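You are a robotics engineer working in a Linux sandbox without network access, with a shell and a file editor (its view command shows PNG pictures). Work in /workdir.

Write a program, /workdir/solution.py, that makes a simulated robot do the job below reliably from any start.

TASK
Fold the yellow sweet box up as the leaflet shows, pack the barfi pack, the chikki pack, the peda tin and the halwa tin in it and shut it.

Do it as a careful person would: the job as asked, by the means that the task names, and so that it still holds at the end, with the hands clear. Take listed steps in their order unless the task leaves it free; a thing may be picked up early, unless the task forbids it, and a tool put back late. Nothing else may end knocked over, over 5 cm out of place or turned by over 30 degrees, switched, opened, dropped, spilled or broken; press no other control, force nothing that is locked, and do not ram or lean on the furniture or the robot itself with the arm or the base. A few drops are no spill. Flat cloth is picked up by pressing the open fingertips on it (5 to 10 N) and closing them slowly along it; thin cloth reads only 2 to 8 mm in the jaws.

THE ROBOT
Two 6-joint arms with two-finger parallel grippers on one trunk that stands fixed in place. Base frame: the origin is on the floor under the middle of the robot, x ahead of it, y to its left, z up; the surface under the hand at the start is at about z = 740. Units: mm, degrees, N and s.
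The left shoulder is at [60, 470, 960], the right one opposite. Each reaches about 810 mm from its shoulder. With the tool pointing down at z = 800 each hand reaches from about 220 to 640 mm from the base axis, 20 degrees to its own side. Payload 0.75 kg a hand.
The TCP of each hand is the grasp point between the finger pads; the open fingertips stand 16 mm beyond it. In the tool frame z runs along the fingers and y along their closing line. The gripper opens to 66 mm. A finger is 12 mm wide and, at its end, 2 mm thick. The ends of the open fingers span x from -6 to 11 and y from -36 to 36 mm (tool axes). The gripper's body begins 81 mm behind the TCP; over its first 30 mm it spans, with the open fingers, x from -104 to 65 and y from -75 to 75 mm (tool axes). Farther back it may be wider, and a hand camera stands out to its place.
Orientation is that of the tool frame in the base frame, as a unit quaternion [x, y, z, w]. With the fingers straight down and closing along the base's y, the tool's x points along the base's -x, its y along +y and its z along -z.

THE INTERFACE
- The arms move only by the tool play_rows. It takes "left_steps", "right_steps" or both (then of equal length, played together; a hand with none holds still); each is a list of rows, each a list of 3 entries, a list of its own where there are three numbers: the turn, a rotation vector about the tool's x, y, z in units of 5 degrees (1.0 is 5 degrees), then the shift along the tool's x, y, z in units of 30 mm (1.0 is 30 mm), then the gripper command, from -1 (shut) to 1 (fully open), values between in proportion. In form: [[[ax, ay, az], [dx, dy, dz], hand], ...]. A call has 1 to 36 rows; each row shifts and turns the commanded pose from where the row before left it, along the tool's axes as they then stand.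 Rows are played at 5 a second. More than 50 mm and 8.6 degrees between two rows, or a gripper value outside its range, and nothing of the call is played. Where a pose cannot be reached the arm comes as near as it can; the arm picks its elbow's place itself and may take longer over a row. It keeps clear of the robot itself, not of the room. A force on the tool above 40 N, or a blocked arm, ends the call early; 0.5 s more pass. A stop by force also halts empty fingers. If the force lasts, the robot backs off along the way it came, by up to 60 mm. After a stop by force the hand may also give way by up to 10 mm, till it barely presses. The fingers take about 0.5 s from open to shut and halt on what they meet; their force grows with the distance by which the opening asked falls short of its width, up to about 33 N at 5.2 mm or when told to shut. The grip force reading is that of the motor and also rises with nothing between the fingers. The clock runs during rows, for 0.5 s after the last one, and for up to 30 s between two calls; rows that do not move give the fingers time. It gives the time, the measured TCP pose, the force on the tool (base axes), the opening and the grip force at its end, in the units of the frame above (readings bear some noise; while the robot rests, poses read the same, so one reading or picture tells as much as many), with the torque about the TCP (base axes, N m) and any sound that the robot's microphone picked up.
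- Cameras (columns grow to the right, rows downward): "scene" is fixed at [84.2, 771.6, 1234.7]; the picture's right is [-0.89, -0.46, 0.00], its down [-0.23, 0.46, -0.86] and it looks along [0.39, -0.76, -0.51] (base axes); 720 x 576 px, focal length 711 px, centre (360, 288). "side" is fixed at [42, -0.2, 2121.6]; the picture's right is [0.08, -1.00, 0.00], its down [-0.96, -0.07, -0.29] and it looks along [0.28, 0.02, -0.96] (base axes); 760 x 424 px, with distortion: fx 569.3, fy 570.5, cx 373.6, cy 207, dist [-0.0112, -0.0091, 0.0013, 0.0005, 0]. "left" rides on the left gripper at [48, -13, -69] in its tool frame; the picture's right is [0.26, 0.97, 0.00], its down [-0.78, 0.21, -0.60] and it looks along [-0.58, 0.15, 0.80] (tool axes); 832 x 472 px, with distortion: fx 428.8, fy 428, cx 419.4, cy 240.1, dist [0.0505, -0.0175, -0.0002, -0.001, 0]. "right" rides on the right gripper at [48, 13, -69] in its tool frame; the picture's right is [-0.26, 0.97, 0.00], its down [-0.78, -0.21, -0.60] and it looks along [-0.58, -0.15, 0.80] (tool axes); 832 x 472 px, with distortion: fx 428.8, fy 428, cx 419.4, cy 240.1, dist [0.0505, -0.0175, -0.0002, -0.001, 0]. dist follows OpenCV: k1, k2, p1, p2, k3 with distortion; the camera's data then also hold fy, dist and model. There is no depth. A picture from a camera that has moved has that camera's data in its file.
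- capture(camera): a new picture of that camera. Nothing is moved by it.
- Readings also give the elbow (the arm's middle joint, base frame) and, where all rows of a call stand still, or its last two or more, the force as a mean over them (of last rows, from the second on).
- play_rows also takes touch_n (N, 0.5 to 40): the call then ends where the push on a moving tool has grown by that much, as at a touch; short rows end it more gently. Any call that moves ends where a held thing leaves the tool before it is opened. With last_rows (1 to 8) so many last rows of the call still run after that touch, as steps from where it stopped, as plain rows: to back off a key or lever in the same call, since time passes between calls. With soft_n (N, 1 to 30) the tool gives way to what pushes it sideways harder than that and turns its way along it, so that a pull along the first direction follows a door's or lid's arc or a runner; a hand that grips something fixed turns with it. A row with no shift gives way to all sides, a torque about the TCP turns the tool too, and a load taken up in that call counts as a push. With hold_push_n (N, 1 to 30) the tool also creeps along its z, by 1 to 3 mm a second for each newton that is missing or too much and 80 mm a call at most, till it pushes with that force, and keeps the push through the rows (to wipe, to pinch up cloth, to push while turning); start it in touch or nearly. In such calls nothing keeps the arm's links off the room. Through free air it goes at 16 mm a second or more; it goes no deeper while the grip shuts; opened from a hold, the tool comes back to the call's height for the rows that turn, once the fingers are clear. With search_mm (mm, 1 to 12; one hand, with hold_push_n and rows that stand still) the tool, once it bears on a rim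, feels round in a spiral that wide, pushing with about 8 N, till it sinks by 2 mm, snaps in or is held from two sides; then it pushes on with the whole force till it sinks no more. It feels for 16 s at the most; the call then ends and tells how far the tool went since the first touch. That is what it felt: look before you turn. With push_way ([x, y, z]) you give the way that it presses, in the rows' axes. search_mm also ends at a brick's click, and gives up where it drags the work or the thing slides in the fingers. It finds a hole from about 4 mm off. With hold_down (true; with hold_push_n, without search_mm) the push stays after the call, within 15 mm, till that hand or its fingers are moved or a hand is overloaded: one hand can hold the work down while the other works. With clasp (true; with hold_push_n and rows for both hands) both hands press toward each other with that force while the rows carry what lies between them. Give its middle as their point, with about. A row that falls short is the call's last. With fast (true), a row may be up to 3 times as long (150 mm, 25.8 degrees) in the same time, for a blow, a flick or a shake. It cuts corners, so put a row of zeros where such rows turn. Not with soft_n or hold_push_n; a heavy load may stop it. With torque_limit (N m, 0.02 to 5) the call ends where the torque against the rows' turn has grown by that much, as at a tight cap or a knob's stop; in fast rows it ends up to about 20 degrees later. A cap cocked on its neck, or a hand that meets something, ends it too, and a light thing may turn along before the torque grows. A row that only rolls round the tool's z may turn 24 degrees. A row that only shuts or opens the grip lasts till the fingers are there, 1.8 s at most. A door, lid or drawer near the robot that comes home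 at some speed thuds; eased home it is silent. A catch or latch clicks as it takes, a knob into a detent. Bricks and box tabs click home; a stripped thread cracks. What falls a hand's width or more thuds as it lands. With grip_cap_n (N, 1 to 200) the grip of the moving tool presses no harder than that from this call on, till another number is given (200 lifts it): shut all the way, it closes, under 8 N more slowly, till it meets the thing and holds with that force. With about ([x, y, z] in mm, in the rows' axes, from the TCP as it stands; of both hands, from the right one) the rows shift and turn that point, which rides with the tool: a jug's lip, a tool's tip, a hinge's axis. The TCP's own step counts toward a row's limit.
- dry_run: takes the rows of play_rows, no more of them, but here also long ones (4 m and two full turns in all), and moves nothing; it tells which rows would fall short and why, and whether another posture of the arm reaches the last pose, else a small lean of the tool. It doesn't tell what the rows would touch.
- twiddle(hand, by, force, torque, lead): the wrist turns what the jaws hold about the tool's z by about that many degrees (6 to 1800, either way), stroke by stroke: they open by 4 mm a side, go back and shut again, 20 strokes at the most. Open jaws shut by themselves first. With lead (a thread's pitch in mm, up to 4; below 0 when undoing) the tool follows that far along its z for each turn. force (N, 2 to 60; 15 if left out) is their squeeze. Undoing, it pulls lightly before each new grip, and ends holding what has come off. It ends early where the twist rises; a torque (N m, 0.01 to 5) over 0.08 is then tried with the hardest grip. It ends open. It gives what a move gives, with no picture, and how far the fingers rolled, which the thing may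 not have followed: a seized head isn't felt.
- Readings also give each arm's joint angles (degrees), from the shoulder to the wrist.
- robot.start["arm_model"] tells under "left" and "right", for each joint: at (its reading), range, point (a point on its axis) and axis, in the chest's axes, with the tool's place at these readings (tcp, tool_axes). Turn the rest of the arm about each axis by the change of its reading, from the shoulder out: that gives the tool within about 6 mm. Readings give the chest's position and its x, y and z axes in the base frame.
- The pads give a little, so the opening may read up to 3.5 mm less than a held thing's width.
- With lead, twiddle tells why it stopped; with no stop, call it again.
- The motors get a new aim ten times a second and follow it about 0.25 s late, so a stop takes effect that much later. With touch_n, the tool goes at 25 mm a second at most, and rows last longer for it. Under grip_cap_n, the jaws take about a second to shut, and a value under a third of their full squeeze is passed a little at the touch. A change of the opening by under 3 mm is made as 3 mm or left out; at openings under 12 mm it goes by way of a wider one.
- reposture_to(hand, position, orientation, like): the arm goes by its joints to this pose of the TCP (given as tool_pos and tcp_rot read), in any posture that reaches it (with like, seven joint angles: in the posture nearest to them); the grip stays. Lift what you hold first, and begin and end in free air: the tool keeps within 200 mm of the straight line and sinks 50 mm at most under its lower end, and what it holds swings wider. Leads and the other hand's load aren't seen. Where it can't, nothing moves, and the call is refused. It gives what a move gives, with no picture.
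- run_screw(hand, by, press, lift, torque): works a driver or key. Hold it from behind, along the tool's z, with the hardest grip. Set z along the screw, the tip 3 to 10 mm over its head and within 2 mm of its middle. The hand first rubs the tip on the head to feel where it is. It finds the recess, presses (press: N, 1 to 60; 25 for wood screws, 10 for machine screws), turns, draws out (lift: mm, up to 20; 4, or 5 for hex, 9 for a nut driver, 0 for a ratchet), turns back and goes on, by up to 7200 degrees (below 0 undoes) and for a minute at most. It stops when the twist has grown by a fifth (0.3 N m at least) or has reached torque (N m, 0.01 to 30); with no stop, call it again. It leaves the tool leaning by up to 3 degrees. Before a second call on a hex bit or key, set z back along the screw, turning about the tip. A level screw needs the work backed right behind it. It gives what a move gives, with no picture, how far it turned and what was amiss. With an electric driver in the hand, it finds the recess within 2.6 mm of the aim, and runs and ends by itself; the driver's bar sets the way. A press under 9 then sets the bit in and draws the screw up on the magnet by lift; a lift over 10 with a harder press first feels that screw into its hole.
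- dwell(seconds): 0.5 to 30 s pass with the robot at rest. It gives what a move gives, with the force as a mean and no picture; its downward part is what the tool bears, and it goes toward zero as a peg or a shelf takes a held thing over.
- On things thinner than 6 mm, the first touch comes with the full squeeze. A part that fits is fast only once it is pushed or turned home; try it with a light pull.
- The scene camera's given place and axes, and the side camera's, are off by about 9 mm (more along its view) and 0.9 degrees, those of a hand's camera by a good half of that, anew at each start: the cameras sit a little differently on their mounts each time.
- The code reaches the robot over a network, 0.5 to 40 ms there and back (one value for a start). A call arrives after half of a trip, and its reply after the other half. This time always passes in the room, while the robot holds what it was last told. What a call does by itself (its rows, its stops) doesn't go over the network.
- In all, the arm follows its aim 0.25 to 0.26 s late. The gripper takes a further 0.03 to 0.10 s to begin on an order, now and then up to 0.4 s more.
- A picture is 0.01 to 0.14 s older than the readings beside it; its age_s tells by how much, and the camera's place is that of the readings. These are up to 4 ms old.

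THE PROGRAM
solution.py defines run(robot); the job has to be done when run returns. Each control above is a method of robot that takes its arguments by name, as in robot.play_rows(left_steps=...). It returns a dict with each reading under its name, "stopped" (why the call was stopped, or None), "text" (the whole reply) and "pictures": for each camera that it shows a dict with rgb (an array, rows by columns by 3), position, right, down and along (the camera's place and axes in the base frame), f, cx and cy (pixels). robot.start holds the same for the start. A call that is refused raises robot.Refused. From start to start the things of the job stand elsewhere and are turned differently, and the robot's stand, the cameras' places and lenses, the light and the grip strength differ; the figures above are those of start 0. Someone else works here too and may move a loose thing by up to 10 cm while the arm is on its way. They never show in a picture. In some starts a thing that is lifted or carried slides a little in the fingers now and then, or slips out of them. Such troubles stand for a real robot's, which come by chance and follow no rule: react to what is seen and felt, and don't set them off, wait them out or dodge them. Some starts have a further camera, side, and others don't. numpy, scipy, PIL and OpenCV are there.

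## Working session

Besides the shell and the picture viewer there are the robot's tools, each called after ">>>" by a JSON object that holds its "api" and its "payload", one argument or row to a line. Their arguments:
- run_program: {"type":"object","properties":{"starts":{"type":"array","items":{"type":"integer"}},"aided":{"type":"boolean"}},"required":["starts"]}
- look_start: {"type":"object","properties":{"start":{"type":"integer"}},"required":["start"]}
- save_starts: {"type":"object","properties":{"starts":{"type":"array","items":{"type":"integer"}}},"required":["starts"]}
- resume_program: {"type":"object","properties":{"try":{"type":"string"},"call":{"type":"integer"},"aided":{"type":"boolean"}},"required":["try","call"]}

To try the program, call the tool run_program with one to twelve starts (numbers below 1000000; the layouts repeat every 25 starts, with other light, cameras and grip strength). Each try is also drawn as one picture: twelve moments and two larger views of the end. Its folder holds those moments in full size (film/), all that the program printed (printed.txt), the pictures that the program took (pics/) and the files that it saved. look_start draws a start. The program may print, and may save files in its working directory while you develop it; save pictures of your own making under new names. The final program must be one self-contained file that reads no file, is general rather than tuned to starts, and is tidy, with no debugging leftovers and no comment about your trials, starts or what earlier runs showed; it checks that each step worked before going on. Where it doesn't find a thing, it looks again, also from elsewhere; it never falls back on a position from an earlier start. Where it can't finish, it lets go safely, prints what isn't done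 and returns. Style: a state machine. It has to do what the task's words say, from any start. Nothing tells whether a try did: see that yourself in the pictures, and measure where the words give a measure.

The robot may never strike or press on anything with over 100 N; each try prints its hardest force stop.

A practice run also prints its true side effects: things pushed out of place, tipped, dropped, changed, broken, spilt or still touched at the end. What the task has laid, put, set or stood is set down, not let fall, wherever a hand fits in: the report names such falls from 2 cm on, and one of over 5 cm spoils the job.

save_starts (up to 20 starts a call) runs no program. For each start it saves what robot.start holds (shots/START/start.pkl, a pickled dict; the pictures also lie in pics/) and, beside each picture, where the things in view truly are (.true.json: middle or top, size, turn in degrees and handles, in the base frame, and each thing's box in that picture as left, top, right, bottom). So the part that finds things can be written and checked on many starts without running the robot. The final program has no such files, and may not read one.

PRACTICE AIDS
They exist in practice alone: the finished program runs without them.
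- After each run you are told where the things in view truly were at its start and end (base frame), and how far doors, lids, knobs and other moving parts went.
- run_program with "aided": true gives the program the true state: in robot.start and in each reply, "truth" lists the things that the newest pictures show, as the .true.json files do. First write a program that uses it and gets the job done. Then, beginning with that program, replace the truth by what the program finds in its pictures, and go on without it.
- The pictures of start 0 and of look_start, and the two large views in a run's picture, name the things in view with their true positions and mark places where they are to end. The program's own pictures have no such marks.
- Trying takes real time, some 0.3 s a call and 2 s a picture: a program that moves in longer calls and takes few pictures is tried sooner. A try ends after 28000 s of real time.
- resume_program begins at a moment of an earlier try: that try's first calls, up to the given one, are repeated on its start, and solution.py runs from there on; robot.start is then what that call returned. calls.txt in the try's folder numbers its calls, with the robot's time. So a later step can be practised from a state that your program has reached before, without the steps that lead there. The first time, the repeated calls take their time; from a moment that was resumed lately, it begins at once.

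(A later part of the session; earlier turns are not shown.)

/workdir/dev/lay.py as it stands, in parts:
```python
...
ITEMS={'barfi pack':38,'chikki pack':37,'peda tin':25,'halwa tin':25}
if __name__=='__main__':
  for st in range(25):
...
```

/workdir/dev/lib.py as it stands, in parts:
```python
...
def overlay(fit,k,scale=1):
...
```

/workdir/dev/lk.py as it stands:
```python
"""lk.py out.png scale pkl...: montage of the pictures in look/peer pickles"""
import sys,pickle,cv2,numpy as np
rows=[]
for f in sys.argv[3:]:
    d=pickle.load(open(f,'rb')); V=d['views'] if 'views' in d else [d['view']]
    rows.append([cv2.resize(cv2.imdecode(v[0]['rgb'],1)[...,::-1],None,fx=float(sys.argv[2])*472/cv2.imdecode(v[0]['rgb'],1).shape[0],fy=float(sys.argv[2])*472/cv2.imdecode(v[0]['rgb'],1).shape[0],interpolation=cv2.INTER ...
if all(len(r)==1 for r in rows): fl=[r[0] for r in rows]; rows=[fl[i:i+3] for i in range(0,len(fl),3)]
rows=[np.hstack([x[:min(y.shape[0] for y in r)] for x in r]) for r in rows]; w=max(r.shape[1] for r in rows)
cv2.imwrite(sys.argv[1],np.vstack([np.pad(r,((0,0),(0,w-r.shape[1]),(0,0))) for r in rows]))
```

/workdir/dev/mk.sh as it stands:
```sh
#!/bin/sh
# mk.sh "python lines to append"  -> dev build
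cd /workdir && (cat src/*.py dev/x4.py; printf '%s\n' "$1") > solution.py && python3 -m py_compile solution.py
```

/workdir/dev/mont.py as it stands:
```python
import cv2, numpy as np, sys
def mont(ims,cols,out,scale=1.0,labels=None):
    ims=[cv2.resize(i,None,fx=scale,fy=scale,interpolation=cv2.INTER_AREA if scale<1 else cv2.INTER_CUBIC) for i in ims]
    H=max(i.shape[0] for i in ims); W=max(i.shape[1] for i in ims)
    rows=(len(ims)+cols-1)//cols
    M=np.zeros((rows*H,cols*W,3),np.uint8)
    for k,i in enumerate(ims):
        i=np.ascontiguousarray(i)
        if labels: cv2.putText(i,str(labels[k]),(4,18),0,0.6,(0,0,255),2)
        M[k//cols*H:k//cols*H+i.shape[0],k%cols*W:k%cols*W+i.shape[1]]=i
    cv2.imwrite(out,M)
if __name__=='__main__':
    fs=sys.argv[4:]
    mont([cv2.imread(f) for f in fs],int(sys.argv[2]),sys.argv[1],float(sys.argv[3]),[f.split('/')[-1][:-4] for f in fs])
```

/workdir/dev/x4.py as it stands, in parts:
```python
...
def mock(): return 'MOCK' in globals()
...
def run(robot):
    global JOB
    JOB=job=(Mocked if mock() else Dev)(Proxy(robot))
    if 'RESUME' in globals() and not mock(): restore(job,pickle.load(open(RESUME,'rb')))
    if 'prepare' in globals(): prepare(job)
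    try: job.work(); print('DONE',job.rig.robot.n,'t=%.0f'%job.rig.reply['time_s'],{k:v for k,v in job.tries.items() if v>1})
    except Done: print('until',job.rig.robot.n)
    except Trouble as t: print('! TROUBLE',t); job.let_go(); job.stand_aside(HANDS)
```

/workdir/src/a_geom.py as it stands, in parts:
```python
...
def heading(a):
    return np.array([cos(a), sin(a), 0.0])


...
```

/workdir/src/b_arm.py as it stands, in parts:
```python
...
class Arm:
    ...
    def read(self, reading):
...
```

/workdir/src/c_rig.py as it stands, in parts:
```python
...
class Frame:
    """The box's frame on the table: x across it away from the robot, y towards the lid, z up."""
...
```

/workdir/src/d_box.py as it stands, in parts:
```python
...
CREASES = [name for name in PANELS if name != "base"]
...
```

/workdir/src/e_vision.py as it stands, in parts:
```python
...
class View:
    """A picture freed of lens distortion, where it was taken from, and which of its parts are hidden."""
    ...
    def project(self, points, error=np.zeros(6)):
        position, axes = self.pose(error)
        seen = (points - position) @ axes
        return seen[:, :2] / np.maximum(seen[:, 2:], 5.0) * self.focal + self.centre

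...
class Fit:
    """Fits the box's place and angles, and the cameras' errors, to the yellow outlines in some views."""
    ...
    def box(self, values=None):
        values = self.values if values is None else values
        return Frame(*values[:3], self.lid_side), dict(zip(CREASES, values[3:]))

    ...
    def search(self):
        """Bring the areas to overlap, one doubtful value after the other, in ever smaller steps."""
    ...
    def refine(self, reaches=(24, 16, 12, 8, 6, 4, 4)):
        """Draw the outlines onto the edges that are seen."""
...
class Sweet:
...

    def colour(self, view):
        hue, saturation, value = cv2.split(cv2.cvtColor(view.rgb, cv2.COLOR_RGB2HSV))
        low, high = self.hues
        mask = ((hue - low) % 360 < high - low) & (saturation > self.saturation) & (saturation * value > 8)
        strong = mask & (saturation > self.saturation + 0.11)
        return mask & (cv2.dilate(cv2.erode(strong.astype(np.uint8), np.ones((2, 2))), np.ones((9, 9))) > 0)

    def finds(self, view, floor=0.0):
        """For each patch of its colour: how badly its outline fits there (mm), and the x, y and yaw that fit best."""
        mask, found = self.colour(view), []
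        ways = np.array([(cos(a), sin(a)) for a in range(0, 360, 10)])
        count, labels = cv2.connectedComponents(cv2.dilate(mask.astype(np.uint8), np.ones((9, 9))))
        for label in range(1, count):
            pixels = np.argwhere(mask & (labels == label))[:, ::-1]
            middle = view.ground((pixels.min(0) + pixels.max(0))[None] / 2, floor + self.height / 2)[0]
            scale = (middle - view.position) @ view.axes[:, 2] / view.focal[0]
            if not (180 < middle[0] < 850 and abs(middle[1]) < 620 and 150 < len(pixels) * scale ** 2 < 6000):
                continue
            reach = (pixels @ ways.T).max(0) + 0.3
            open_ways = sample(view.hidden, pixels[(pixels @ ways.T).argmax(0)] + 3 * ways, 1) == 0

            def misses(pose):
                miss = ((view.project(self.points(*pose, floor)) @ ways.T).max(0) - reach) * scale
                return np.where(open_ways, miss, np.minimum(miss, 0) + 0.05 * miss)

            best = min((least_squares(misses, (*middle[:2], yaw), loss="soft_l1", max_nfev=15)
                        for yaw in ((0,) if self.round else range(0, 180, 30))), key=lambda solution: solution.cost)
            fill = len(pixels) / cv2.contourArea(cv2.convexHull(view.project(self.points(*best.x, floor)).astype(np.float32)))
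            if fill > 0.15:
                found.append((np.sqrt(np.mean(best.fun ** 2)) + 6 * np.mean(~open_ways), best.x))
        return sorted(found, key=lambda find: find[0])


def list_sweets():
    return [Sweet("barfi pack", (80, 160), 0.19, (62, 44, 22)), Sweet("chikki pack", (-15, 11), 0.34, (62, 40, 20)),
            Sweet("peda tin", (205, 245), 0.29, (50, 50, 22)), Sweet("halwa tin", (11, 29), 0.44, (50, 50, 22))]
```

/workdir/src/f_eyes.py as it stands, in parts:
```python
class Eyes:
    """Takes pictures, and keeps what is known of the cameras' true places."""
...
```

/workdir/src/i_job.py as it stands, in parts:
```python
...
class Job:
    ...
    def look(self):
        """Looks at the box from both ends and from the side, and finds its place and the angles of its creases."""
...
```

>>> {"api": "resume_program", "payload": {
  "try": "061_start4",
  "call": 118,
  "aided": true
}}

```text
start 4: the program crashed; ended at 286 s after 0 calls; force stops 0; side effects: none; picture: runs/062_start4/film.png
truly, at the start (base frame, mm): yellow sweet box middle [381.0, -28.0, 741.0], turned 13.0 degrees; barfi pack middle [377.0, -422.0, 751.0], turned -134.0 degrees; yellow sweet box inside top [381.0, -26.0, 743.0], turned 13.0 degrees; chikki pack middle [495.0, -452.0, 750.0], turned -146.0 degrees; peda tin middle [536.0, 279.0, 751.0], turned -115.0 degrees; halwa tin middle [580.0, 379.0, 751.0], turned -88.0 degrees; yellow sweet box lid middle [338.0, 157.0, 741.0], turned to -0.0 degrees (shut 90.0, open 0.0); yellow sweet box back wall middle [359.0, 67.0, 741.0], turned to -0.0 degrees (shut 90.0, open 0.0); yellow sweet box left lid wing middle [243.0, 137.0, 741.0], turned to 0.0 degrees (shut 90.0, open 0.0); yellow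 sweet box left front ear middle [300.0, -147.0, 741.0], turned to -0.0 degrees (shut 90.0, open 0.0); yellow sweet box left back ear middle [255.0, 42.0, 741.0], turned to 0.0 degrees (shut 90.0, open 0.0); yellow sweet box lid flap middle [318.0, 242.0, 741.0], turned to 0.0 degrees (shut 90.0, open 0.0); yellow sweet box front wall middle [404.0, -122.0, 741.0], turned to -0.0 degrees (shut 90.0, open 0.0); yellow sweet box right lid wing middle [431.0, 182.0, 741.0], turned to 0.0 degrees (shut 90.0, open 0.0); yellow sweet box wall top middle [410.0, -150.0, 741.0], turned to -0.0 degrees (shut 90.0, open 0.0); yellow sweet box inner wall middle [417.0, -178.0, 741.0], turned to -0.0 degrees (shut 90.0, open 0.0)
truly, at the end (base frame, mm): yellow sweet box middle [403.0, -23.0, 742.0], turned 5.0 degrees; barfi pack middle [377.0, -422.0, 751.0], turned -134.0 degrees; yellow sweet box inside top [402.0, -21.0, 743.0], turned 5.0 degrees; chikki pack middle [495.0, -452.0, 750.0], turned -146.0 degrees; peda tin middle [536.0, 279.0, 751.0], turned -115.0 degrees; halwa tin middle [580.0, 379.0, 751.0], turned -88.0 degrees; yellow sweet box inner wall middle [417.0, -177.0, 742.0], turned to -0.0 degrees (shut 90.0, open 0.0); yellow sweet box lid flap middle [377.0, 252.0, 742.0], turned to 0.1 degrees (shut 90.0, open 0.0); yellow sweet box wall top middle [414.0, -149.0, 742.0], turned to -0.0 degrees (shut 90.0, open 0.0); yellow sweet box front wall middle [412.0, -120.0, 742.0], turned to 0.0 degrees (shut 90.0, open 0.0); yellow sweet box left front ear middle [305.0, -130.0, 742.0], turned to 0.0 degrees (shut 90.0, open 0.0); yellow sweet box lid middle [385.0, 165.0, 741.0], turned to 0.0 degrees (shut 90.0, open 0.0); yellow sweet box right lid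 wing middle [480.0, 177.0, 742.0], turned to 0.1 degrees (shut 90.0, open 0.0); yellow sweet box right front ear middle [518.0, -110.0, 742.0], turned to 0.0 degrees (shut 90.0, open 0.0); yellow sweet box left lid wing middle [289.0, 159.0, 742.0], turned to 0.1 degrees (shut 90.0, open 0.0); yellow sweet box left side middle [296.0, -33.0, 742.0], turned to 0.0 degrees (shut 90.0, open 0.0)
truly, parts that move: yellow sweet box lid turns from 90 (shut) to 0 (open) degrees: -0 at the start, -0 to -0 on the way, 0 at the end; yellow sweet box back wall turns from 90 (shut) to 0 (open) degrees: -0 at the start, -0 to -0 on the way, -0 at the end; yellow sweet box left lid wing turns from 90 (shut) to 0 (open) degrees: 0 at the start, 0 to 0.1 on the way, 0.1 at the end; yellow sweet box left front ear turns from 90 (shut) to 0 (open) degrees: -0 at the start, -0 to -0 on the way, 0 at the end; yellow sweet box left back ear turns from 90 (shut) to 0 (open) degrees: 0 at the start, 0 to 0 on the way, 0 at the end; yellow sweet box lid flap turns from 90 (shut) to 0 (open) degrees: 0 at the start, 0 to 0.1 on the way, 0.1 at the end; yellow sweet box front wall turns from 90 (shut) to 0 (open) degrees: -0 at the start, -0 to -0 on the way, 0 at the end; yellow sweet box right lid wing turns from 90 (shut) to 0 (open) degrees: 0 at the start, 0 to 0.1 on the way, 0.1 at the end
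Traceback (most recent call last):
  File "solution.py", line 1734, in run
    JOB=job=(Mocked if mock() else Dev)(Proxy(robot))
            ~~~~~~~~~~~~~~~~~~~~~~~~~~~^^^^^^^^^^^^^^
  File "solution.py", line 1275, in __init__
    self.eyes = Eyes(self.rig)
                ~~~~^^^^^^^^^^
  File "solution.py", line 740, in __init__
    picture = rig.robot.start["pictures"][hand]
              ~~~~~~~~~~~~~~~~~~~~~~~~~~~^^^^^^
KeyError: 'left'
```

```bash
cd /workdir; python3 - <<'EOF'
p='dev/x4.py'; s=open(p).read()
s=s.replace("    global JOB\n","    global JOB\n    if 'RESUME' in globals() and not mock(): Eyes.__init__=lambda s,rig:setattr(s,'rig',rig)\n")
open(p,'w').write(s)
EOF
sh dev/mk.sh "RESUME='/workdir/runs/061_start4/st118.pkl'"
```

```text
(no output)
```

>>> {"api": "resume_program", "payload": {
  "try": "061_start4",
  "call": 118,
  "aided": true
}}

```text
start 4: the program ran to its end; ended at 1414 s after 438 calls; force stops 1, the hardest at 40 N; side effects: none; picture: runs/063_start4/film.png
truly, at the start (base frame, mm): yellow sweet box middle [381.0, -28.0, 741.0], turned 13.0 degrees; barfi pack middle [377.0, -422.0, 751.0], turned -134.0 degrees; yellow sweet box inside top [381.0, -26.0, 743.0], turned 13.0 degrees; chikki pack middle [495.0, -452.0, 750.0], turned -146.0 degrees; peda tin middle [536.0, 279.0, 751.0], turned -115.0 degrees; halwa tin middle [580.0, 379.0, 751.0], turned -88.0 degrees; yellow sweet box lid middle [338.0, 157.0, 741.0], turned to -0.0 degrees (shut 90.0, open 0.0); yellow sweet box back wall middle [359.0, 67.0, 741.0], turned to -0.0 degrees (shut 90.0, open 0.0); yellow sweet box left lid wing middle [243.0, 137.0, 741.0], turned to 0.0 degrees (shut 90.0, open 0.0); yellow sweet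 box left front ear middle [300.0, -147.0, 741.0], turned to -0.0 degrees (shut 90.0, open 0.0); yellow sweet box left back ear middle [255.0, 42.0, 741.0], turned to 0.0 degrees (shut 90.0, open 0.0); yellow sweet box lid flap middle [318.0, 242.0, 741.0], turned to 0.0 degrees (shut 90.0, open 0.0); yellow sweet box front wall middle [404.0, -122.0, 741.0], turned to -0.0 degrees (shut 90.0, open 0.0); yellow sweet box right lid wing middle [431.0, 182.0, 741.0], turned to 0.0 degrees (shut 90.0, open 0.0); yellow sweet box wall top middle [410.0, -150.0, 741.0], turned to -0.0 degrees (shut 90.0, open 0.0); yellow sweet box inner wall middle [417.0, -178.0, 741.0], turned to -0.0 degrees (shut 90.0, open 0.0)
truly, at the end (base frame, mm): yellow sweet box middle [369.0, 11.0, 741.0], turned 1.0 degrees; barfi pack middle [403.0, -4.0, 754.0], turned 180.0 degrees; yellow sweet box inside top [369.0, 13.0, 743.0], turned 1.0 degrees; chikki pack middle [330.0, -6.0, 753.0], turned -179.0 degrees; peda tin middle [401.0, 50.0, 754.0], turned -113.0 degrees; halwa tin middle [337.0, 49.0, 754.0], turned -86.0 degrees; yellow sweet box lid flap middle [365.0, 247.0, 847.0], turned to 61.5 degrees (shut 90.0, open 0.0); yellow sweet box right lid wing middle [441.0, 182.0, 814.0], turned to 96.3 degrees (shut 90.0, open 0.0); yellow sweet box lid middle [366.0, 187.0, 796.0], turned to -1.3 degrees (shut 90.0, open 0.0); yellow sweet box left lid wing middle [291.0, 180.0, 815.0], turned to 94.6 degrees (shut 90.0, open 0.0); yellow sweet box back wall middle [368.0, 105.0, 754.0], turned to 28.4 degrees (shut 90.0, open 0.0); yellow sweet box wall top middle [370.0, -57.0, 792.0], turned to 93.6 degrees (shut 90.0, open 0.0); yellow sweet box right back ear middle [421.0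, 81.0, 767.0], turned to 88.7 degrees (shut 90.0, open 0.0); yellow sweet box left back ear middle [315.0, 80.0, 767.0], turned to 86.1 degrees (shut 90.0, open 0.0); yellow sweet box front wall middle [370.0, -61.0, 767.0], turned to 89.5 degrees (shut 90.0, open 0.0); yellow sweet box right front ear middle [423.0, -56.0, 767.0], turned to 89.6 degrees (shut 90.0, open 0.0)
truly, parts that move: yellow sweet box lid turns from 90 (shut) to 0 (open) degrees: -0 at the start, -1.3 to 10.8 on the way, -1.3 at the end; yellow sweet box back wall turns from 90 (shut) to 0 (open) degrees: -0 at the start, -1.9 to 76.5 on the way, 28.4 at the end; yellow sweet box left lid wing turns from 90 (shut) to 0 (open) degrees: 0 at the start, 0 to 159.4 on the way, 94.6 at the end; yellow sweet box left front ear turns from 90 (shut) to 0 (open) degrees: -0 at the start, -29.4 to 165.4 on the way, 89.6 at the end; yellow sweet box left back ear turns from 90 (shut) to 0 (open) degrees: 0 at the start, -29.4 to 166.1 on the way, 86.1 at the end; yellow sweet box lid flap turns from 90 (shut) to 0 (open) degrees: 0 at the start, 0 to 111.5 on the way, 61.5 at the end; yellow sweet box front wall turns from 90 (shut) to 0 (open) degrees: -0 at the start, -0.2 to 90.6 on the way, 89.5 at the end; yellow sweet box right lid wing turns from 90 (shut) to 0 (open) degrees: 0 at the start, 0 to 162 on the way, 96.3 at the end
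 the force on the tool passed its limit at 40 N (the readings are from after th
283 look 0.89 [397 -20 2] e-0.9,-3.7,-0.1 fr=44(46) to=28(3) in=32(53) ns=86(87)
298 wait >> heard: click, click
305 look 0.95 [399 -16 2] e-1.8,-2.6,0.1 fr=90(90) to=90(78) in=90(101) fs=87(89) nfe=118(90)
305 == fold_wings t=778
315 look 0.94 [401 -61 0] e-1.9,-2.3,-0.7
329 look 0.90 [400 -62 0] e-1.6,-2.1,-0.5 to=90(93) in=90(86) fs=90(90) ns=90(90) nw=26(27)
343 look 0.92 [400 -64 1] e-1.4,-3.3,-0.3 fw=7(7)
357 look 0.93 [397 -67 2] e-1.6,-2.7,-0.5 fw=26(27)
371 look 0.91 [398 -66 1] e-1.9,-3.1,-0.5 fl=23(23)
402 look 0.83 [400 -65 3] e-1.8,-3.0,-0.1 fl=61(62) fw=96(96) nw=95(95)
402 == raise_lid t=1023
412 look 0.74 [370 15 0] e-0.2,-2.2,0.1
426 look 0.68 [368 9 -0] e-1.3,-3.1,-0.4 ba=29(76)
426 == pack t=1092
429 peer barfi [ 372. -425.] 0.6:[ 372. -424.   46.] e [-4.7 -1.7] 0 z 11.0 t 0
444 look 0.74 [369 10 -0] e-1.1,-2.6,-0.1 ba=33(28) li=-8(-1) fl=45(62) fbe=83(89) nbe=78(86)
447 peer barfi [403.  -7.] 1.7:[402.  -6.  -1.] e [-0.6 -3.5] 0 z 14.0 t 0
451 peer chikk [ 491. -456.] 0.5:[ 491. -455.   33.] e [-3.6 -3.2] -1 z 10.0 t 0
465 look 0.73 [367 9 1] e-1.6,-2.5,-0.3 li=-2(-1) fl=57(62) fbe=81(89) nbe=80(86)
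468 peer chikk [333.  -6.] 1.3:[329. -10.  -1.] e [-0.7 -3.6] -2 z 13.0 t 0
471 peer peda  [536. 273.] 0.4:[537. 273.  -4.] e [ 0.7 -6.2]  z 11.0 t 0
487 look 0.74 [368 9 1] e-1.3,-1.9,-0.3 ba=29(28)
491 peer peda  [397.  46.] 1.3:[397.  46.  53.] e [ 0.1 -4.2]  z 14.0 t 0
496 peer halwa [582. 373.] 0.8:[582. 373.  10.] e [ 2.1 -6.5]  z 11.0 t 0
511 look 0.69 [368 9 1] e-1.4,-2.0,-0.2
514 peer halwa [337.  46.] 32.9:[316.  -7.  13.] e [-21.  -55.6]  z 14.0 t 0
520 peer halwa [ 241. -228.]
524 peer halwa [ 213. -380.]
526 peer halwa [368.   9.] 30.7:[316.  -8. -27.] e [-21.  -56.6]  z 14.0 t 0
528 peer halwa [340. 380.]
531 peer halwa [560. 380.]
534 peer halwa [ 340. -380.]
536 peer halwa [ 560. -380.]
539 peer halwa [340. 150.] 26.7:[340.  22. -20.] e [  2.9 -26.5]  z 14.0 t 0
542 peer halwa [560. 150.] 5.6:[609. 460.   3.] 19.2:[720. 466.  -4.] e [272.1 411. ]  z 14.0 t 0
545 peer halwa [609. 460.] 4.6:[729. 485. -96.] 53.6:[650. 484.   6.] e [392.3 436. ]  z 14.0 t 0
549 peer halwa [729. 485.] 51.7:[747. 514.  -7.] e [409.5 465.1]  z 14.0 t 0
551 peer halwa [ 340. -150.] 12.2:[256. -80. -53.] 17.3:[335.  23. -10.] e [ -80.7 -129. ]  z 14.0 t 0
553 peer halwa [ 560. -150.] 24.8:[318.  26.  61.] e [-18.9 -22.7]  z 14.0 t 0
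! TROUBLE could not find the halwa tin
```

```bash
cd /workdir; sed -n '1,/^283 look/p' runs/063_start4/printed.txt | cut -c1-170; python3 dev/lk.py v/m.png 0.55 runs/063_start4/peer447.pkl runs/063_start4/peer491.pkl runs/063_start4/peer514.pkl runs/063_start4/peer526.pkl runs/063_start4/peer539.pkl runs/063_start4/peer551.pkl
```

```text
118 == fold_sides t=286
132 look 0.91 [402 -28 5] e-1.4,-4.2,-0.0 ns=19(21)
148 look 0.91 [401 -29 4] e-1.4,-4.0,0.2 fs=9(11)
164 look 0.91 [398 -29 3] e-1.8,-4.4,-0.1 fs=27(27)
186 look 0.90 [395 -29 1] e-1.0,-4.0,-0.7 in=-6(-0) fs=84(84) ffe=-5(-5) fbe=-6(-5) ns=87(87) nfe=-16(-13) nbe=-13(-13)
186 == fold_ears t=471
201 look 0.90 [395 -27 -1] e-1.8,-3.7,-0.3 fs=81(80) ffe=93(90)
214 look 0.90 [397 -21 0] e-1.1,-4.0,-0.7 ns=81(81) nfe=118(87)
227 look 0.89 [396 -25 -1] e-1.5,-3.7,-0.5 nbe=75(86)
241 look 0.90 [395 -28 1] e-1.0,-4.5,-0.3 fbe=76(89)
241 == roll_front t=629
255 look 0.90 [395 -28 1] e-1.6,-4.2,-0.4 to=8(2) in=3(12)
269 look 0.89 [395 -28 1] e-1.7,-4.1,-0.3 to=12(2) in=6(20)
275 roll >> stopped in row 36 (right hand): the force on the tool passed its limit at 40 N (the readings are from after th
283 look 0.89 [397 -20 2] e-0.9,-3.7,-0.1 fr=44(46) to=28(3) in=32(53) ns=86(87)
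```

View /workdir/v/m.png

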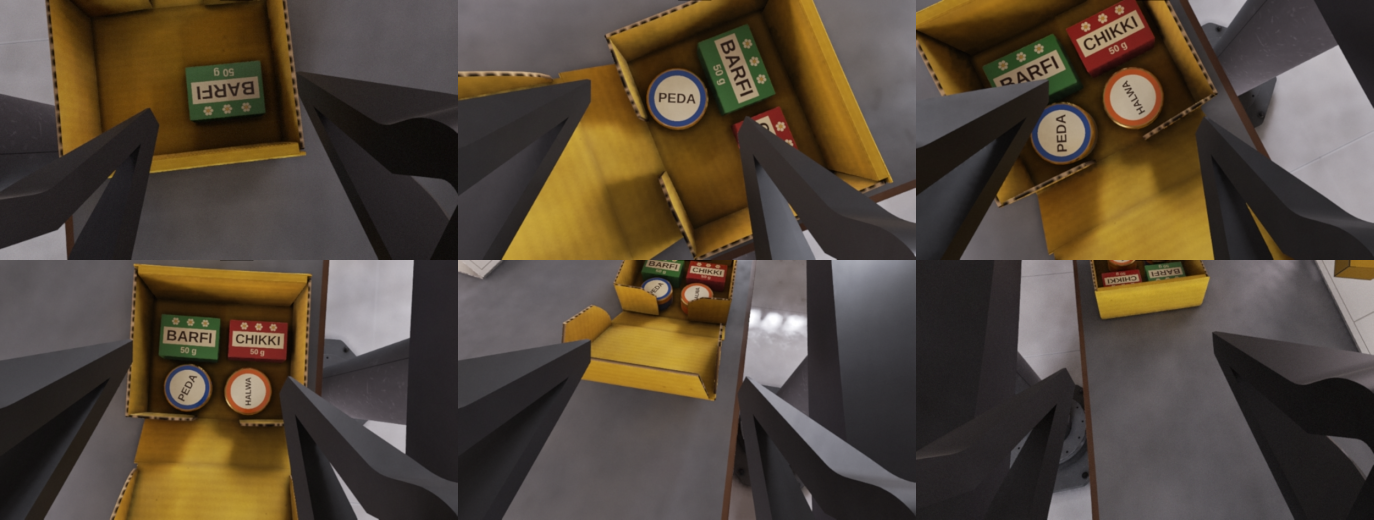

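```bash
cd /workdir; cat >> dev/lib.py <<'EOF'
def unraw(raw):
    p,pos,axes,doubt,hid=raw; p=dict(p,rgb=cv2.imdecode(p['rgb'],1)); v=View(p,pos,axes,doubt); v.hidden=np.unpackbits(hid)[:v.hidden.size].reshape(v.hidden.shape); return v
EOF
cat > /tmp/h.py <<'EOF'
exec(open('/workdir/dev/lib.py').read())
ims=[]
for f in ('514','526','496'):
    d=pickle.load(open(f'runs/063_start4/peer{f}.pkl','rb')); v=unraw(d['view']); c=np.array(d['T']['halwa tin']['centre'])+(0,-4,11)
    hsv=cv2.cvtColor(v.rgb,cv2.COLOR_RGB2HSV)
    for r in (8,20,22,32):
        px=v.project(c+np.array([heading(a)*r for a in range(0,360,10)])).astype(int); x=hsv[px[:,1],px[:,0]]; print(f,r,np.percentile(x,(10,50,90),axis=0).T.round(2).tolist())
    m=list_sweets()[3].colour(v); im=v.rgb[...,::-1].copy(); im[m]=(255,0,255); ims.append(cv2.resize(im.astype('u1'),None,fx=.5,fy=.5))
cv2.imwrite('v/m.png',np.hstack(ims))
EOF
python3 /tmp/h.py
```

```text
514 8 [[31.24, 35.11, 35.87], [0.2, 0.21, 0.29], [115.61, 175.28, 180.06]]
514 20 [[17.88, 18.7, 19.35], [0.71, 0.8, 0.82], [140.85, 157.19, 161.78]]
514 22 [[17.87, 19.44, 22.99], [0.75, 0.77, 0.8], [135.04, 143.86, 163.37]]
514 32 [[4.72, 30.74, 34.16], [0.72, 0.81, 0.83], [38.0, 53.05, 71.19]]
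526 8 [[31.89, 35.43, 36.22], [0.2, 0.21, 0.23], [148.85, 183.94, 185.53]]
526 20 [[18.38, 19.02, 21.29], [0.52, 0.76, 0.78], [155.33, 160.85, 165.79]]
526 22 [[17.64, 20.76, 25.64], [0.69, 0.75, 0.81], [125.49, 148.92, 161.41]]
526 32 [[21.47, 32.28, 35.86], [0.69, 0.81, 0.83], [39.09, 49.97, 74.14]]
496 8 [[29.29, 34.67, 35.42], [0.15, 0.16, 0.21], [156.1, 225.65, 226.86]]
496 20 [[21.17, 22.0, 29.13], [0.2, 0.78, 0.83], [184.26, 202.96, 232.82]]
496 22 [[21.21, 22.02, 32.07], [0.6, 0.76, 0.84], [100.72, 197.86, 203.77]]
496 32 [[3.96, 329.52, 355.64], [0.05, 0.08, 0.23], [52.84, 105.25, 113.22]]
```

View /workdir/v/m.png

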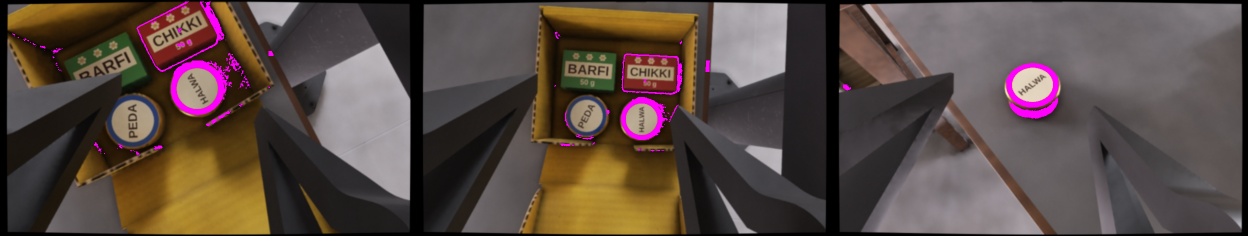

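```bash
cd /workdir; python3 - <<'EOF'
p='src/e_vision.py'; s=open(p).read()
s=s.replace('''    def colour(self, view):
''','''    def colour(self, view, on_card):
        """The pixels of its colour; on the card, without the dark or thin patches that shade and blur give that hue."""
''').replace('''        strong = mask & (saturation > self.saturation + 0.11)
''','''        strong = mask & (saturation > self.saturation + 0.11)
        if on_card:
            bright = mask & (value > 0.55 * cv2.dilate(cv2.erode(value * strong, np.ones((3, 3))), np.ones((81, 81))))
            mask = cv2.morphologyEx(bright.astype(np.uint8), cv2.MORPH_OPEN, np.ones((3, 3))) > 0
''').replace("self.colour(view), []","self.colour(view, floor > 0), []")
open(p,'w').write(s)
EOF
cat > /tmp/h.py <<'EOF'
exec(open('/workdir/dev/lib.py').read())
for f in ('447','468','491','514','526'):
    d=pickle.load(open(f'runs/063_start4/peer{f}.pkl','rb')); v=unraw(d['view'])
    print(f,[[(round(m,1),(x[:2]-d['T'][w.name]['centre'][:2]).round().tolist()) for m,x in w.finds(v,3.0)[:2]] for w in list_sweets()])
EOF
python3 /tmp/h.py
cat > dev/ov.py <<'EOF'
"""ov.py scale look.pkl...: overlays of the fit started from the true angles"""
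exec(open('/workdir/dev/lib.py').read())
TN={'front':'front wall','top':'wall top','inner':'inner wall','back':'back wall','lid':'lid','flap':'lid flap'}
def tn(n,ls):
    if n in TN: return TN[n]
    side,part=n.split(' ',1); return ('right ' if (side=='far')==(ls>0) else 'left ')+part.replace('wing','lid wing')
if __name__=='__main__':
  rows=[]
  for f in sys.argv[2:]:
    d=pickle.load(open(f,'rb')); V=[unraw(r) for r in d['views']]; fr=Frame(*d['frame'])
    fit=Fit(V,fr,d['angles'],(8,8,4),{n:d['doubts'].get(n,2.0) for n in CREASES}); fit.search(); fit.refine()
    print(f,round(fit.agreement,2),{n:(round(a),d['T'].get(tn(n,fr.lid_side),{}).get('now')) for n,a in fit.box()[1].items() if n in d['doubts'] or n in('back','lid','flap')})
    rows.append(np.hstack([overlay(fit,k)[:472] for k in (0,1)]))
  s=float(sys.argv[1]); cv2.imwrite('/workdir/v/m.png',cv2.resize(np.vstack(rows),None,fx=s,fy=s,interpolation=cv2.INTER_AREA))
EOF
python3 dev/ov.py 0.85 runs/063_start4/look402.pkl runs/063_start4/look511.pkl; grep -A1 "prised.prise " runs/063_start4/log.txt | grep -v "^--" | paste - - | sed -E 's/play [^ ]+ //; s/ +/ /g' | awk '{print}' | cut -c1-110 | awk 'NR%4==2||NR%4==3'
```

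```text
447 [[(np.float64(1.8), [-1.0, -3.0])], [], [], []]
468 [[(np.float64(3.9), [-0.0, -4.0])], [(np.float64(1.4), [-1.0, -3.0])], [], [(np.float64(9.8), [-250.0, -410.0])]]
491 [[(np.float64(2.2), [-1.0, -4.0])], [], [(np.float64(1.3), [0.0, -4.0])], []]
514 [[(np.float64(5.0), [-0.0, -3.0])], [(np.float64(3.3), [-2.0, -7.0])], [(np.float64(3.2), [4.0, -8.0])], [(np.float64(0.6), [-0.0, -5.0])]]
526 [[(np.float64(2.1), [-2.0, -4.0])], [(np.float64(1.8), [-1.0, -3.0])], [(np.float64(1.7), [-1.0, -4.0])], [(np.float64(0.9), [-1.0, -3.0])]]
runs/063_start4/look402.pkl 0.83 {'back': (1, -0.0), 'lid': (0, 0.0), 'flap': (61, 61.7), 'far wing': (96, 96.4), 'near wing': (95, 94.6)}
runs/063_start4/look511.pkl 0.69 {'back': (30, 28.4), 'lid': (-2, -1.3), 'flap': (58, 61.5)}
125 l F[-2 3 26] w0 g20 r F[3 4 9] w58 g2	 r e[-1.7 -4.1 -0.8]
126 l F[-3 2 25] w0 g20 r F[-12 -13 24] w52 g6	 r e[-2.9 -3.6 -0.6]
140 l F[ 0 -2 25] w0 g19 r F[10 10 15] w61 g9	 r e[-0.6 1.1 -0.2]
141 l F[ 0 -2 22] w0 g20 r F[5 5 4] w50 g0	 r e[-5.1 -0.4 -3.3]
156 l F[ 0 -1 22] w0 g19 r F[11 9 16] w59 g9	 r e[-1.9 -0.3 -1.2]
157 l F[ 0 -2 22] w0 g20 r F[7 5 2] w51 g5	 r e[-1.9 -3.7 -1.9]
248 l F[-4 3 27] w0 g20 r F[ 5 4 11] w58 g4	 r e[-0.9 -1. -1.2]
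249 l F[-2 4 27] w0 g20 r F[ -8 -11 20] w53 g5	 r e[-0.3 -3.1 -1.6]
262 l F[ 0 0 25] w0 g20 r F[ 8 7 10] w57 g2	 r e[-1.8 -0.1 -0.4]
263 l F[ 1 -1 24] w0 g20 r F[ -8 -10 18] w51 g0	 r e[-2.1 -2. -2.2]
322 l F[ 6 -6 13] w61 g8 r F[-1 1 34] w0 g20	 l e[ 0.1 1.8 -0.7]
323 l F[-9 8 21] w49 g7 r F[-1 1 33] w0 g20	 l e[-2.7 0.9 -1.2]
336 l F[ 9 -6 16] w60 g5 r F[-1 2 31] w0 g20	 l e[-1.6 0.2 -0.3]
337 l F[-5 2 21] w42 g0 r F[ 0 4 28] w0 g19	 l e[-4.4 0.1 -4.5]
350 l F[ 6 -4 16] w58 g7 r F[ 4 8 32] w0 g20	 l e[-1.9 0.6 0.3]
351 l F[ 9 -4 13] w43 g5 r F[ 2 3 23] w0 g20	 l e[ 4. 2.5 -2.3]
364 l F[ 5 -2 15] w53 g8 r F[ 3 2 25] w0 g17	 l e[-0.4 1.9 -0.6]
365 l F[-10 15 22] w46 g8 r F[ 3 3 24] w0 g17	 l e[ 0.8 7.6 -2. ]
```

View /workdir/v/m.png

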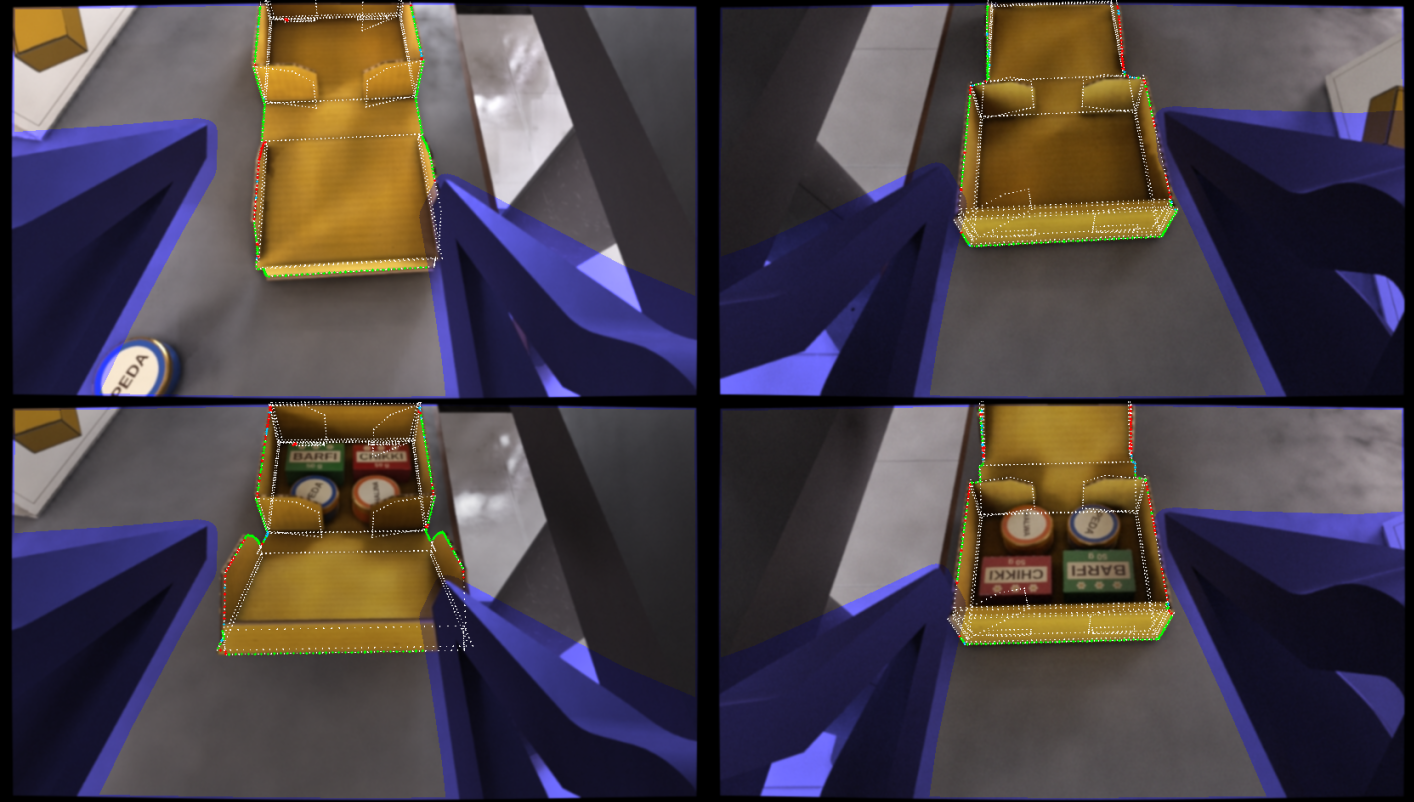

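```bash
cd /workdir; awk '/^27[0-7] /||/^28[4-9] /||/^29[0-9] /||/^30[0-1] /{p=1;printf "%s", $0; next} /^ /{if(p){print $0;p=0}; next} {if(p)print ""; p=0}' runs/063_start4/log.txt | sed -E 's/ +/ /g; s/work\.//; s/roll_front\.//' | cut -c1-130; grep "^275" runs/063_start4/printed.txt; python3 dev/lk.py v/m.png 0.55 runs/063_start4/look269.pkl runs/063_start4/look283.pkl
```

```text
270 play hold.approach.travel l F[-5 6 2] w0 g20 r F[ 5 0 -2] w66 g0 l e[-0.3 -0. -0.4]
271 play roll.hold.approach l F[-2 3 4] w0 g20 r F[ 5 0 -2] w66 g0 l e[ 1.8 -0.2 1.7]
272 play roll.hold l F[-1 0 22] w0 g20 r F[ 4 2 -3] w66 g0 l e[ 1.5 -1.1 1.7]
273 play roll.approach.travel l F[-1 2 22] w0 g20 r F[-4 -2 2] w0 g20 r e[-1.4 0.1 -1.2]
274 play roll.approach l F[-1 0 24] w0 g20 r F[-3 -1 2] w0 g20 r e[-1.2 -0.1 -1.7]
275 play roll l F[-4 4 3] w0 g20 r F[8 7 0] w42 g0 r e[ 2.9 14. 33.9]
276 play recover.let_go.let_go l F[ 6 -6 -5] w16 g0 r F[ 0 1 -4] w57 g0 l e[ 1.8 -0.8 -0.7] r e[ 0.9 -2.6 5.5]
277 play recover.look.rise l F[ 1 0 -5] w16 g0 r F[ 2 0 -3] w57 g0 l e[ 1.2 -2. -1.6]
284 play hold.approach.travel l F[-6 5 2] w0 g20 r F[-1 0 1] w66 g0 l e[ -2.4 2.8 -12. ]
285 play roll.hold.approach l F[-4 3 3] w0 g19 r F[-2 -1 1] w66 g0 l e[-1.2 2. -5.5]
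286 play roll.hold l F[-2 3 30] w0 g19 r F[-3 -1 1] w66 g0 l e[-0.3 -0.4 1.6]
287 play roll.approach.travel l F[-1 3 29] w0 g20 r F[-5 -3 2] w0 g19 r e[-3.2 -6.8 -7.8]
288 play roll.approach l F[-2 2 28] w0 g19 r F[-6 -2 2] w0 g20 r e[-3.5 -4.7 -3.9]
289 play roll l F[ 0 2 28] w0 g20 r F[-8 -8 22] w28 g11290 play roll_front.roll l F[-2 3 30] w0 g19 r F[-1 -1 6] w18 g13 r e[-1.5 
291 play roll l F[-2 1 30] w0 g20 r F[-2 -1 11] w11 g8 r e[-1.9 -0.5 0.2]
292 play seat.rise l F[ 1 0 -5] w0 g19 r F[ 1 1 12] w9 g12 l e[-0.5 1.4 -8.2]
293 play seat.travel l F[-4 9 2] w0 g19 r F[ 1 1 12] w9 g11 l e[-1.1 -0.4 -5.9]
294 play seat l F[-4 12 1] w0 g19 r F[-1 1 12] w9 g11 l e[-1.3 0.7 -4.8]
295 play seat l F[-2 11 0] w0 g19 r F[-2 -1 13] w9 g11 r e[-2. -1.1 -1.7]
296 play seat l F[0 3 9] w0 g19 r F[-4 -3 14] w9 g11 l e[-0.2 0.3 -0.1]
297 play seat l F[-1 8 18] w0 g20 r F[-1 0 10] w9 g12 l e[-0.1 0.7 -0.3]
298 dwel seat.wait l F[-2 6 17] w0 g20 r F[-1 -1 11] w9 g11299 play roll_front.seat l F[ 5 -10 -4] w0 g19 r F[ 0 0 12] w9 g11 l e[
300 play seat l F[ 4 -10 -3] w0 g20 r F[ 1 1 -5] w60 g0 r e[-1.2 -5.3 -8.7]
301 play look.rise l F[ 2 -5 -4] w0 g19 r F[ 4 4 -5] w60 g0 l e[-1.5 0.5 -5.4] r e[-0.5 -4.8 -7.6]
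275 roll >> stopped in row 36 (right hand): the force on the tool passed its limit at 40 N (the readings are from after th
```

View /workdir/v/m.png

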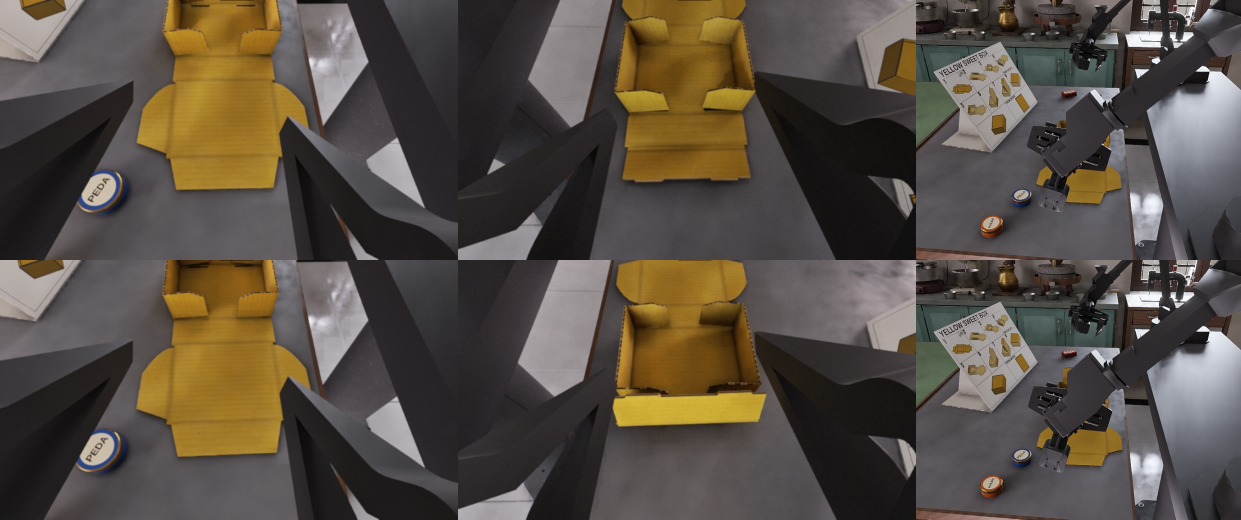

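```bash
cd /workdir; awk '/^ /{print last, $0; next} {last=$1" "$2" "$3; if($2=="repo")print last}' runs/063_start4/log.txt | sed -E 's/ +/ /g' | awk '$1>=276 && ($3 ~ /travel|approach/ || $2=="repo")' | cut -c1-100 | awk '$1<345 || NR%5==0'; grep -E "^ *(27[5-9]|280) " runs/063_start4/calls.txt | head -3;  grep -E "^(15[7-9]|16[0-3]) " runs/063_start4/calls.txt
```

```text
278 play recover.look.travel r e[-2.7 -4. 3.1] l e[ 1.7 -0.7 0. ]
279 repo recover.look.travel
280 repo recover.look.travel
284 play hold.approach.travel l e[ -2.4 2.8 -12. ]
285 play roll.hold.approach l e[-1.2 2. -5.5]
287 play roll.approach.travel r e[-3.2 -6.8 -7.8]
288 play roll_front.roll.approach r e[-3.5 -4.7 -3.9]
293 play roll_front.seat.travel l e[-1.1 -0.4 -5.9]
302 play roll_front.look.travel r e[-2.3 -0.3 -6. ] l e[ 0.3 1.6 -3.8]
306 play slide.approach.travel r e[-0.9 -2.5 -1.8]
307 play settled.slide.approach r e[-1.5 -2.1 -1.8]
312 play settled.look.travel r e[-0.7 -1. -1.9] l e[-0.5 0.9 -2.5]
316 play hold.approach.travel r e[-1.2 -1.3 -0.9]
317 play prised.hold.approach r e[0.9 0.5 1. ]
319 play prise.approach.travel l e[-2.1 1.7 -2.5]
320 play prised.prise.approach l e[ 0.6 -0.4 -0.9]
326 play prised.look.travel r e[-0.6 0.7 -1. ] l e[-0.7 0.4 -1.5]
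330 play hold.approach.travel r e[-0.7 0.3 -1.9]
331 play prised.hold.approach r e[ 0.8 -0.5 -1.2]
333 play prise.approach.travel l e[-1.8 1.4 -0.6]
334 play prised.prise.approach l e[-0.9 -0.7 -0.1]
340 play prised.look.travel r e[ 0.4 -2.2 -1.3] l e[ 1.4 -1.5 0.1]
344 play hold.approach.travel r e[ 0.3 -0.4 -0.2]
347 play prise.approach.travel l e[-0.9 -0.6 0.1]
361 play prise.approach.travel l e[ 0.5 0. -1.1]
376 play push_up.approach.travel l e[ 1. -0.1 -0.6]
391 play fold.push_up.approach l e[-0.9 -1.1 0.2]
413 play hold.approach.travel r e[ 1.1 -1.3 -0. ]
427 play peer.approach.travel r e[0.9 1. 0.8]
433 play pack.carry.approach r e[-1.6 1.1 -0.1]
449 play peer.approach.travel r e[1.1 1.1 1. ]
455 play pack.carry.approach r e[0.3 0.7 0.9]
470 play peer.peer.approach l e[2.7 0.7 3.2]
484 play pack.look.travel r e[-0.6 -0.7 -3.3] l e[-0.1 0.9 0.2]
495 play peer.peer.approach l e[ 0.9 0. -0.5]
508 play pack.look.travel r e[-0.2 -0.4 -1.6] l e[-0.2 -1.1 0.6]
519 play peer.peer.approach r e[ 2. -0.9 -0.1]
527 play peer.approach.travel l e[-1.3 0.2 -0.9]
538 play peer.approach.travel l e[-0.2 -0.2 -1.8]
547 play peer.approach.travel l e[-1.8 0.6 1.6]
275 712.9 s play_rows
276 715.4 s play_rows
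277 716.7 s play_rows
157 387.0 s play_rows
158 390.4 s play_rows
159 392.7 s play_rows
160 400.5 s play_rows
161 401.2 s play_rows
162 401.2 s capture
163 401.3 s capture
```

```bash
cd /workdir; awk '/^ /{print last, $0; next} {last=$1" "$2" "$3; if($2=="repo")print last}' runs/061_start4/log.txt | sed -E 's/ +/ /g' | awk '$1>=127 && $1<156' | cut -c1-100; grep -l reposture runs/*/solution.py | tr '\n' ' ' | cut -c1-300; grep -c reposture runs/*/calls.txt | grep -v ":0" | tr '\n' ' '
```

```text
128 play recover.look.travel r e[ 0.2 -1. -0.2] l e[-0.4 0.6 -1.7]
129 repo recover.look.travel
130 repo recover.look.travel
134 play look.stand_aside.travel l e[-0.8 2.8 -5.5] r e[-2.3 -1.1 -6.7]
138 play settled.drag.travel l e[ 0.5 0.1 -7.6] r e[-1.1 1. -7.8]
139 play fold_sides.settled.drag l e[ 17. -13.5 51.9] r e[-0.8 1.8 33.5]
140 play recover.let_go.let_go l e[ 1.2 0.2 -3.5] r e[-2.3 -0.3 -3.7]
141 play recover.look.rise l e[-1.3 0.6 -3.2] r e[-0.2 -0.8 -2.7]
142 play recover.look.travel r e[-3.2 1.6 -5.6] l e[ 0.9 0.2 -3.9]
143 repo recover.look.travel
144 repo recover.look.travel
148 play look.stand_aside.travel l e[-0.2 0.3 -1.8] r e[ 0.7 -0.8 -1.6]
152 play peer.approach.travel r e[-0.3 1.5 -4.3]
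153 play peer.peer.approach r e[-0.7 -1. -3.2]
155 play likely_places.stand_aside.rise r e[-1. -1.3 -0.4]
runs/026_start4/solution.py runs/027_start4/solution.py runs/028_start4/solution.py runs/029_start4/solution.py runs/030_start4/solution.py runs/031_start4/solution.py runs/032_start4/solution.py runs/033_start4/solution.py runs/034_start4/solution.py runs/035_start4/solution.py runs/036_start4/solu
runs/027_start4/calls.txt:2 runs/030_start4/calls.txt:1 runs/032_start4/calls.txt:3 runs/033_start4/calls.txt:2 runs/034_start4/calls.txt:2 runs/035_start4/calls.txt:4 runs/036_start4/calls.txt:4 runs/037_start4/calls.txt:4 runs/038_start4/calls.txt:2 runs/039_start4/calls.txt:4 runs/040_start4/calls.txt:2 runs/041_start4/calls.txt:2 runs/042_start4/calls.txt:4 runs/043_start4/calls.txt:4 runs/044_start4/calls.txt:4 runs/045_start4/calls.txt:4 runs/046_start4/calls.txt:4 runs/047_start4/calls.txt:4 runs/048_start4/calls.txt:4 runs/049_start4/calls.txt:6 runs/050_start4/calls.txt:6 runs/051_start4/calls.txt:6 runs/052_start4/calls.txt:8 runs/053_start4/calls.txt:6 runs/054_start4/calls.txt:6 runs/055_start4/calls.txt:6 runs/056_start4/calls.txt:6 runs/057_start4/calls.txt:6 runs/058_start4/calls.txt:6 runs/059_start4/calls.txt:6 runs/060_start4/calls.txt:6 runs/061_start4/calls.txt:4 runs/063_start4/calls.txt:2 
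```

```bash
cd /workdir; grep -B12 -A6 "reposture_to" runs/060_start4/solution.py | head -60; grep -h -A3 "reposture" runs/02[5-7]_start4/printed.txt | cut -c1-200 | head; grep -n "reposture\|repo" dev/e*.py | cut -c1-240 | head -5
```

```text
        """Stop pushing, then go straight up until the fingertips are that high above the table."""
        spot = self.aimed(hand).but(push=(0, 0, 0))
        if spot.tip[2] < TABLE + height - 5:
            self.go(hand, spot, spot.but(UP * (TABLE + height - spot.tip[2])))

    def travel(self, spots):
        """Through free air, joint by joint."""
        self.play({hand: self.joint_steps(hand, spot) for hand, spot in spots.items()}, free=True)
        for hand in spots:
            arm = self.arms[hand]
            if arm.lost:
                tcp, tool = arm.commanded
                self.note(self.robot.reposture_to(hand=hand, position=tcp.tolist(),
                                                  orientation=Rotation.from_matrix(tool).as_quat().tolist()))
                arm.lost = False

    def room(self, hand, spots, others=()):
        """The least that the spots leave to the joints' ends, the table, the stand and the other hand."""
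        arm, least = self.arms[hand], np.inf
dev/e10.py:21:    r=robot.reposture_to(hand='right',position=[330,-100,850],orientation=Rotation.from_matrix(tool).as_quat().tolist()); m.note(r); print(r['time_s']-t0,r['right_tool_pos'],r['right_joint angles'])
dev/e10.py:22:    r=robot.reposture_to(hand='right',position=[332,-100,850],orientation=Rotation.from_matrix(tool).as_quat().tolist()); m.note(r); print(r['time_s']-t0,r['right_tool_pos'],r['right_joint angles'])
```

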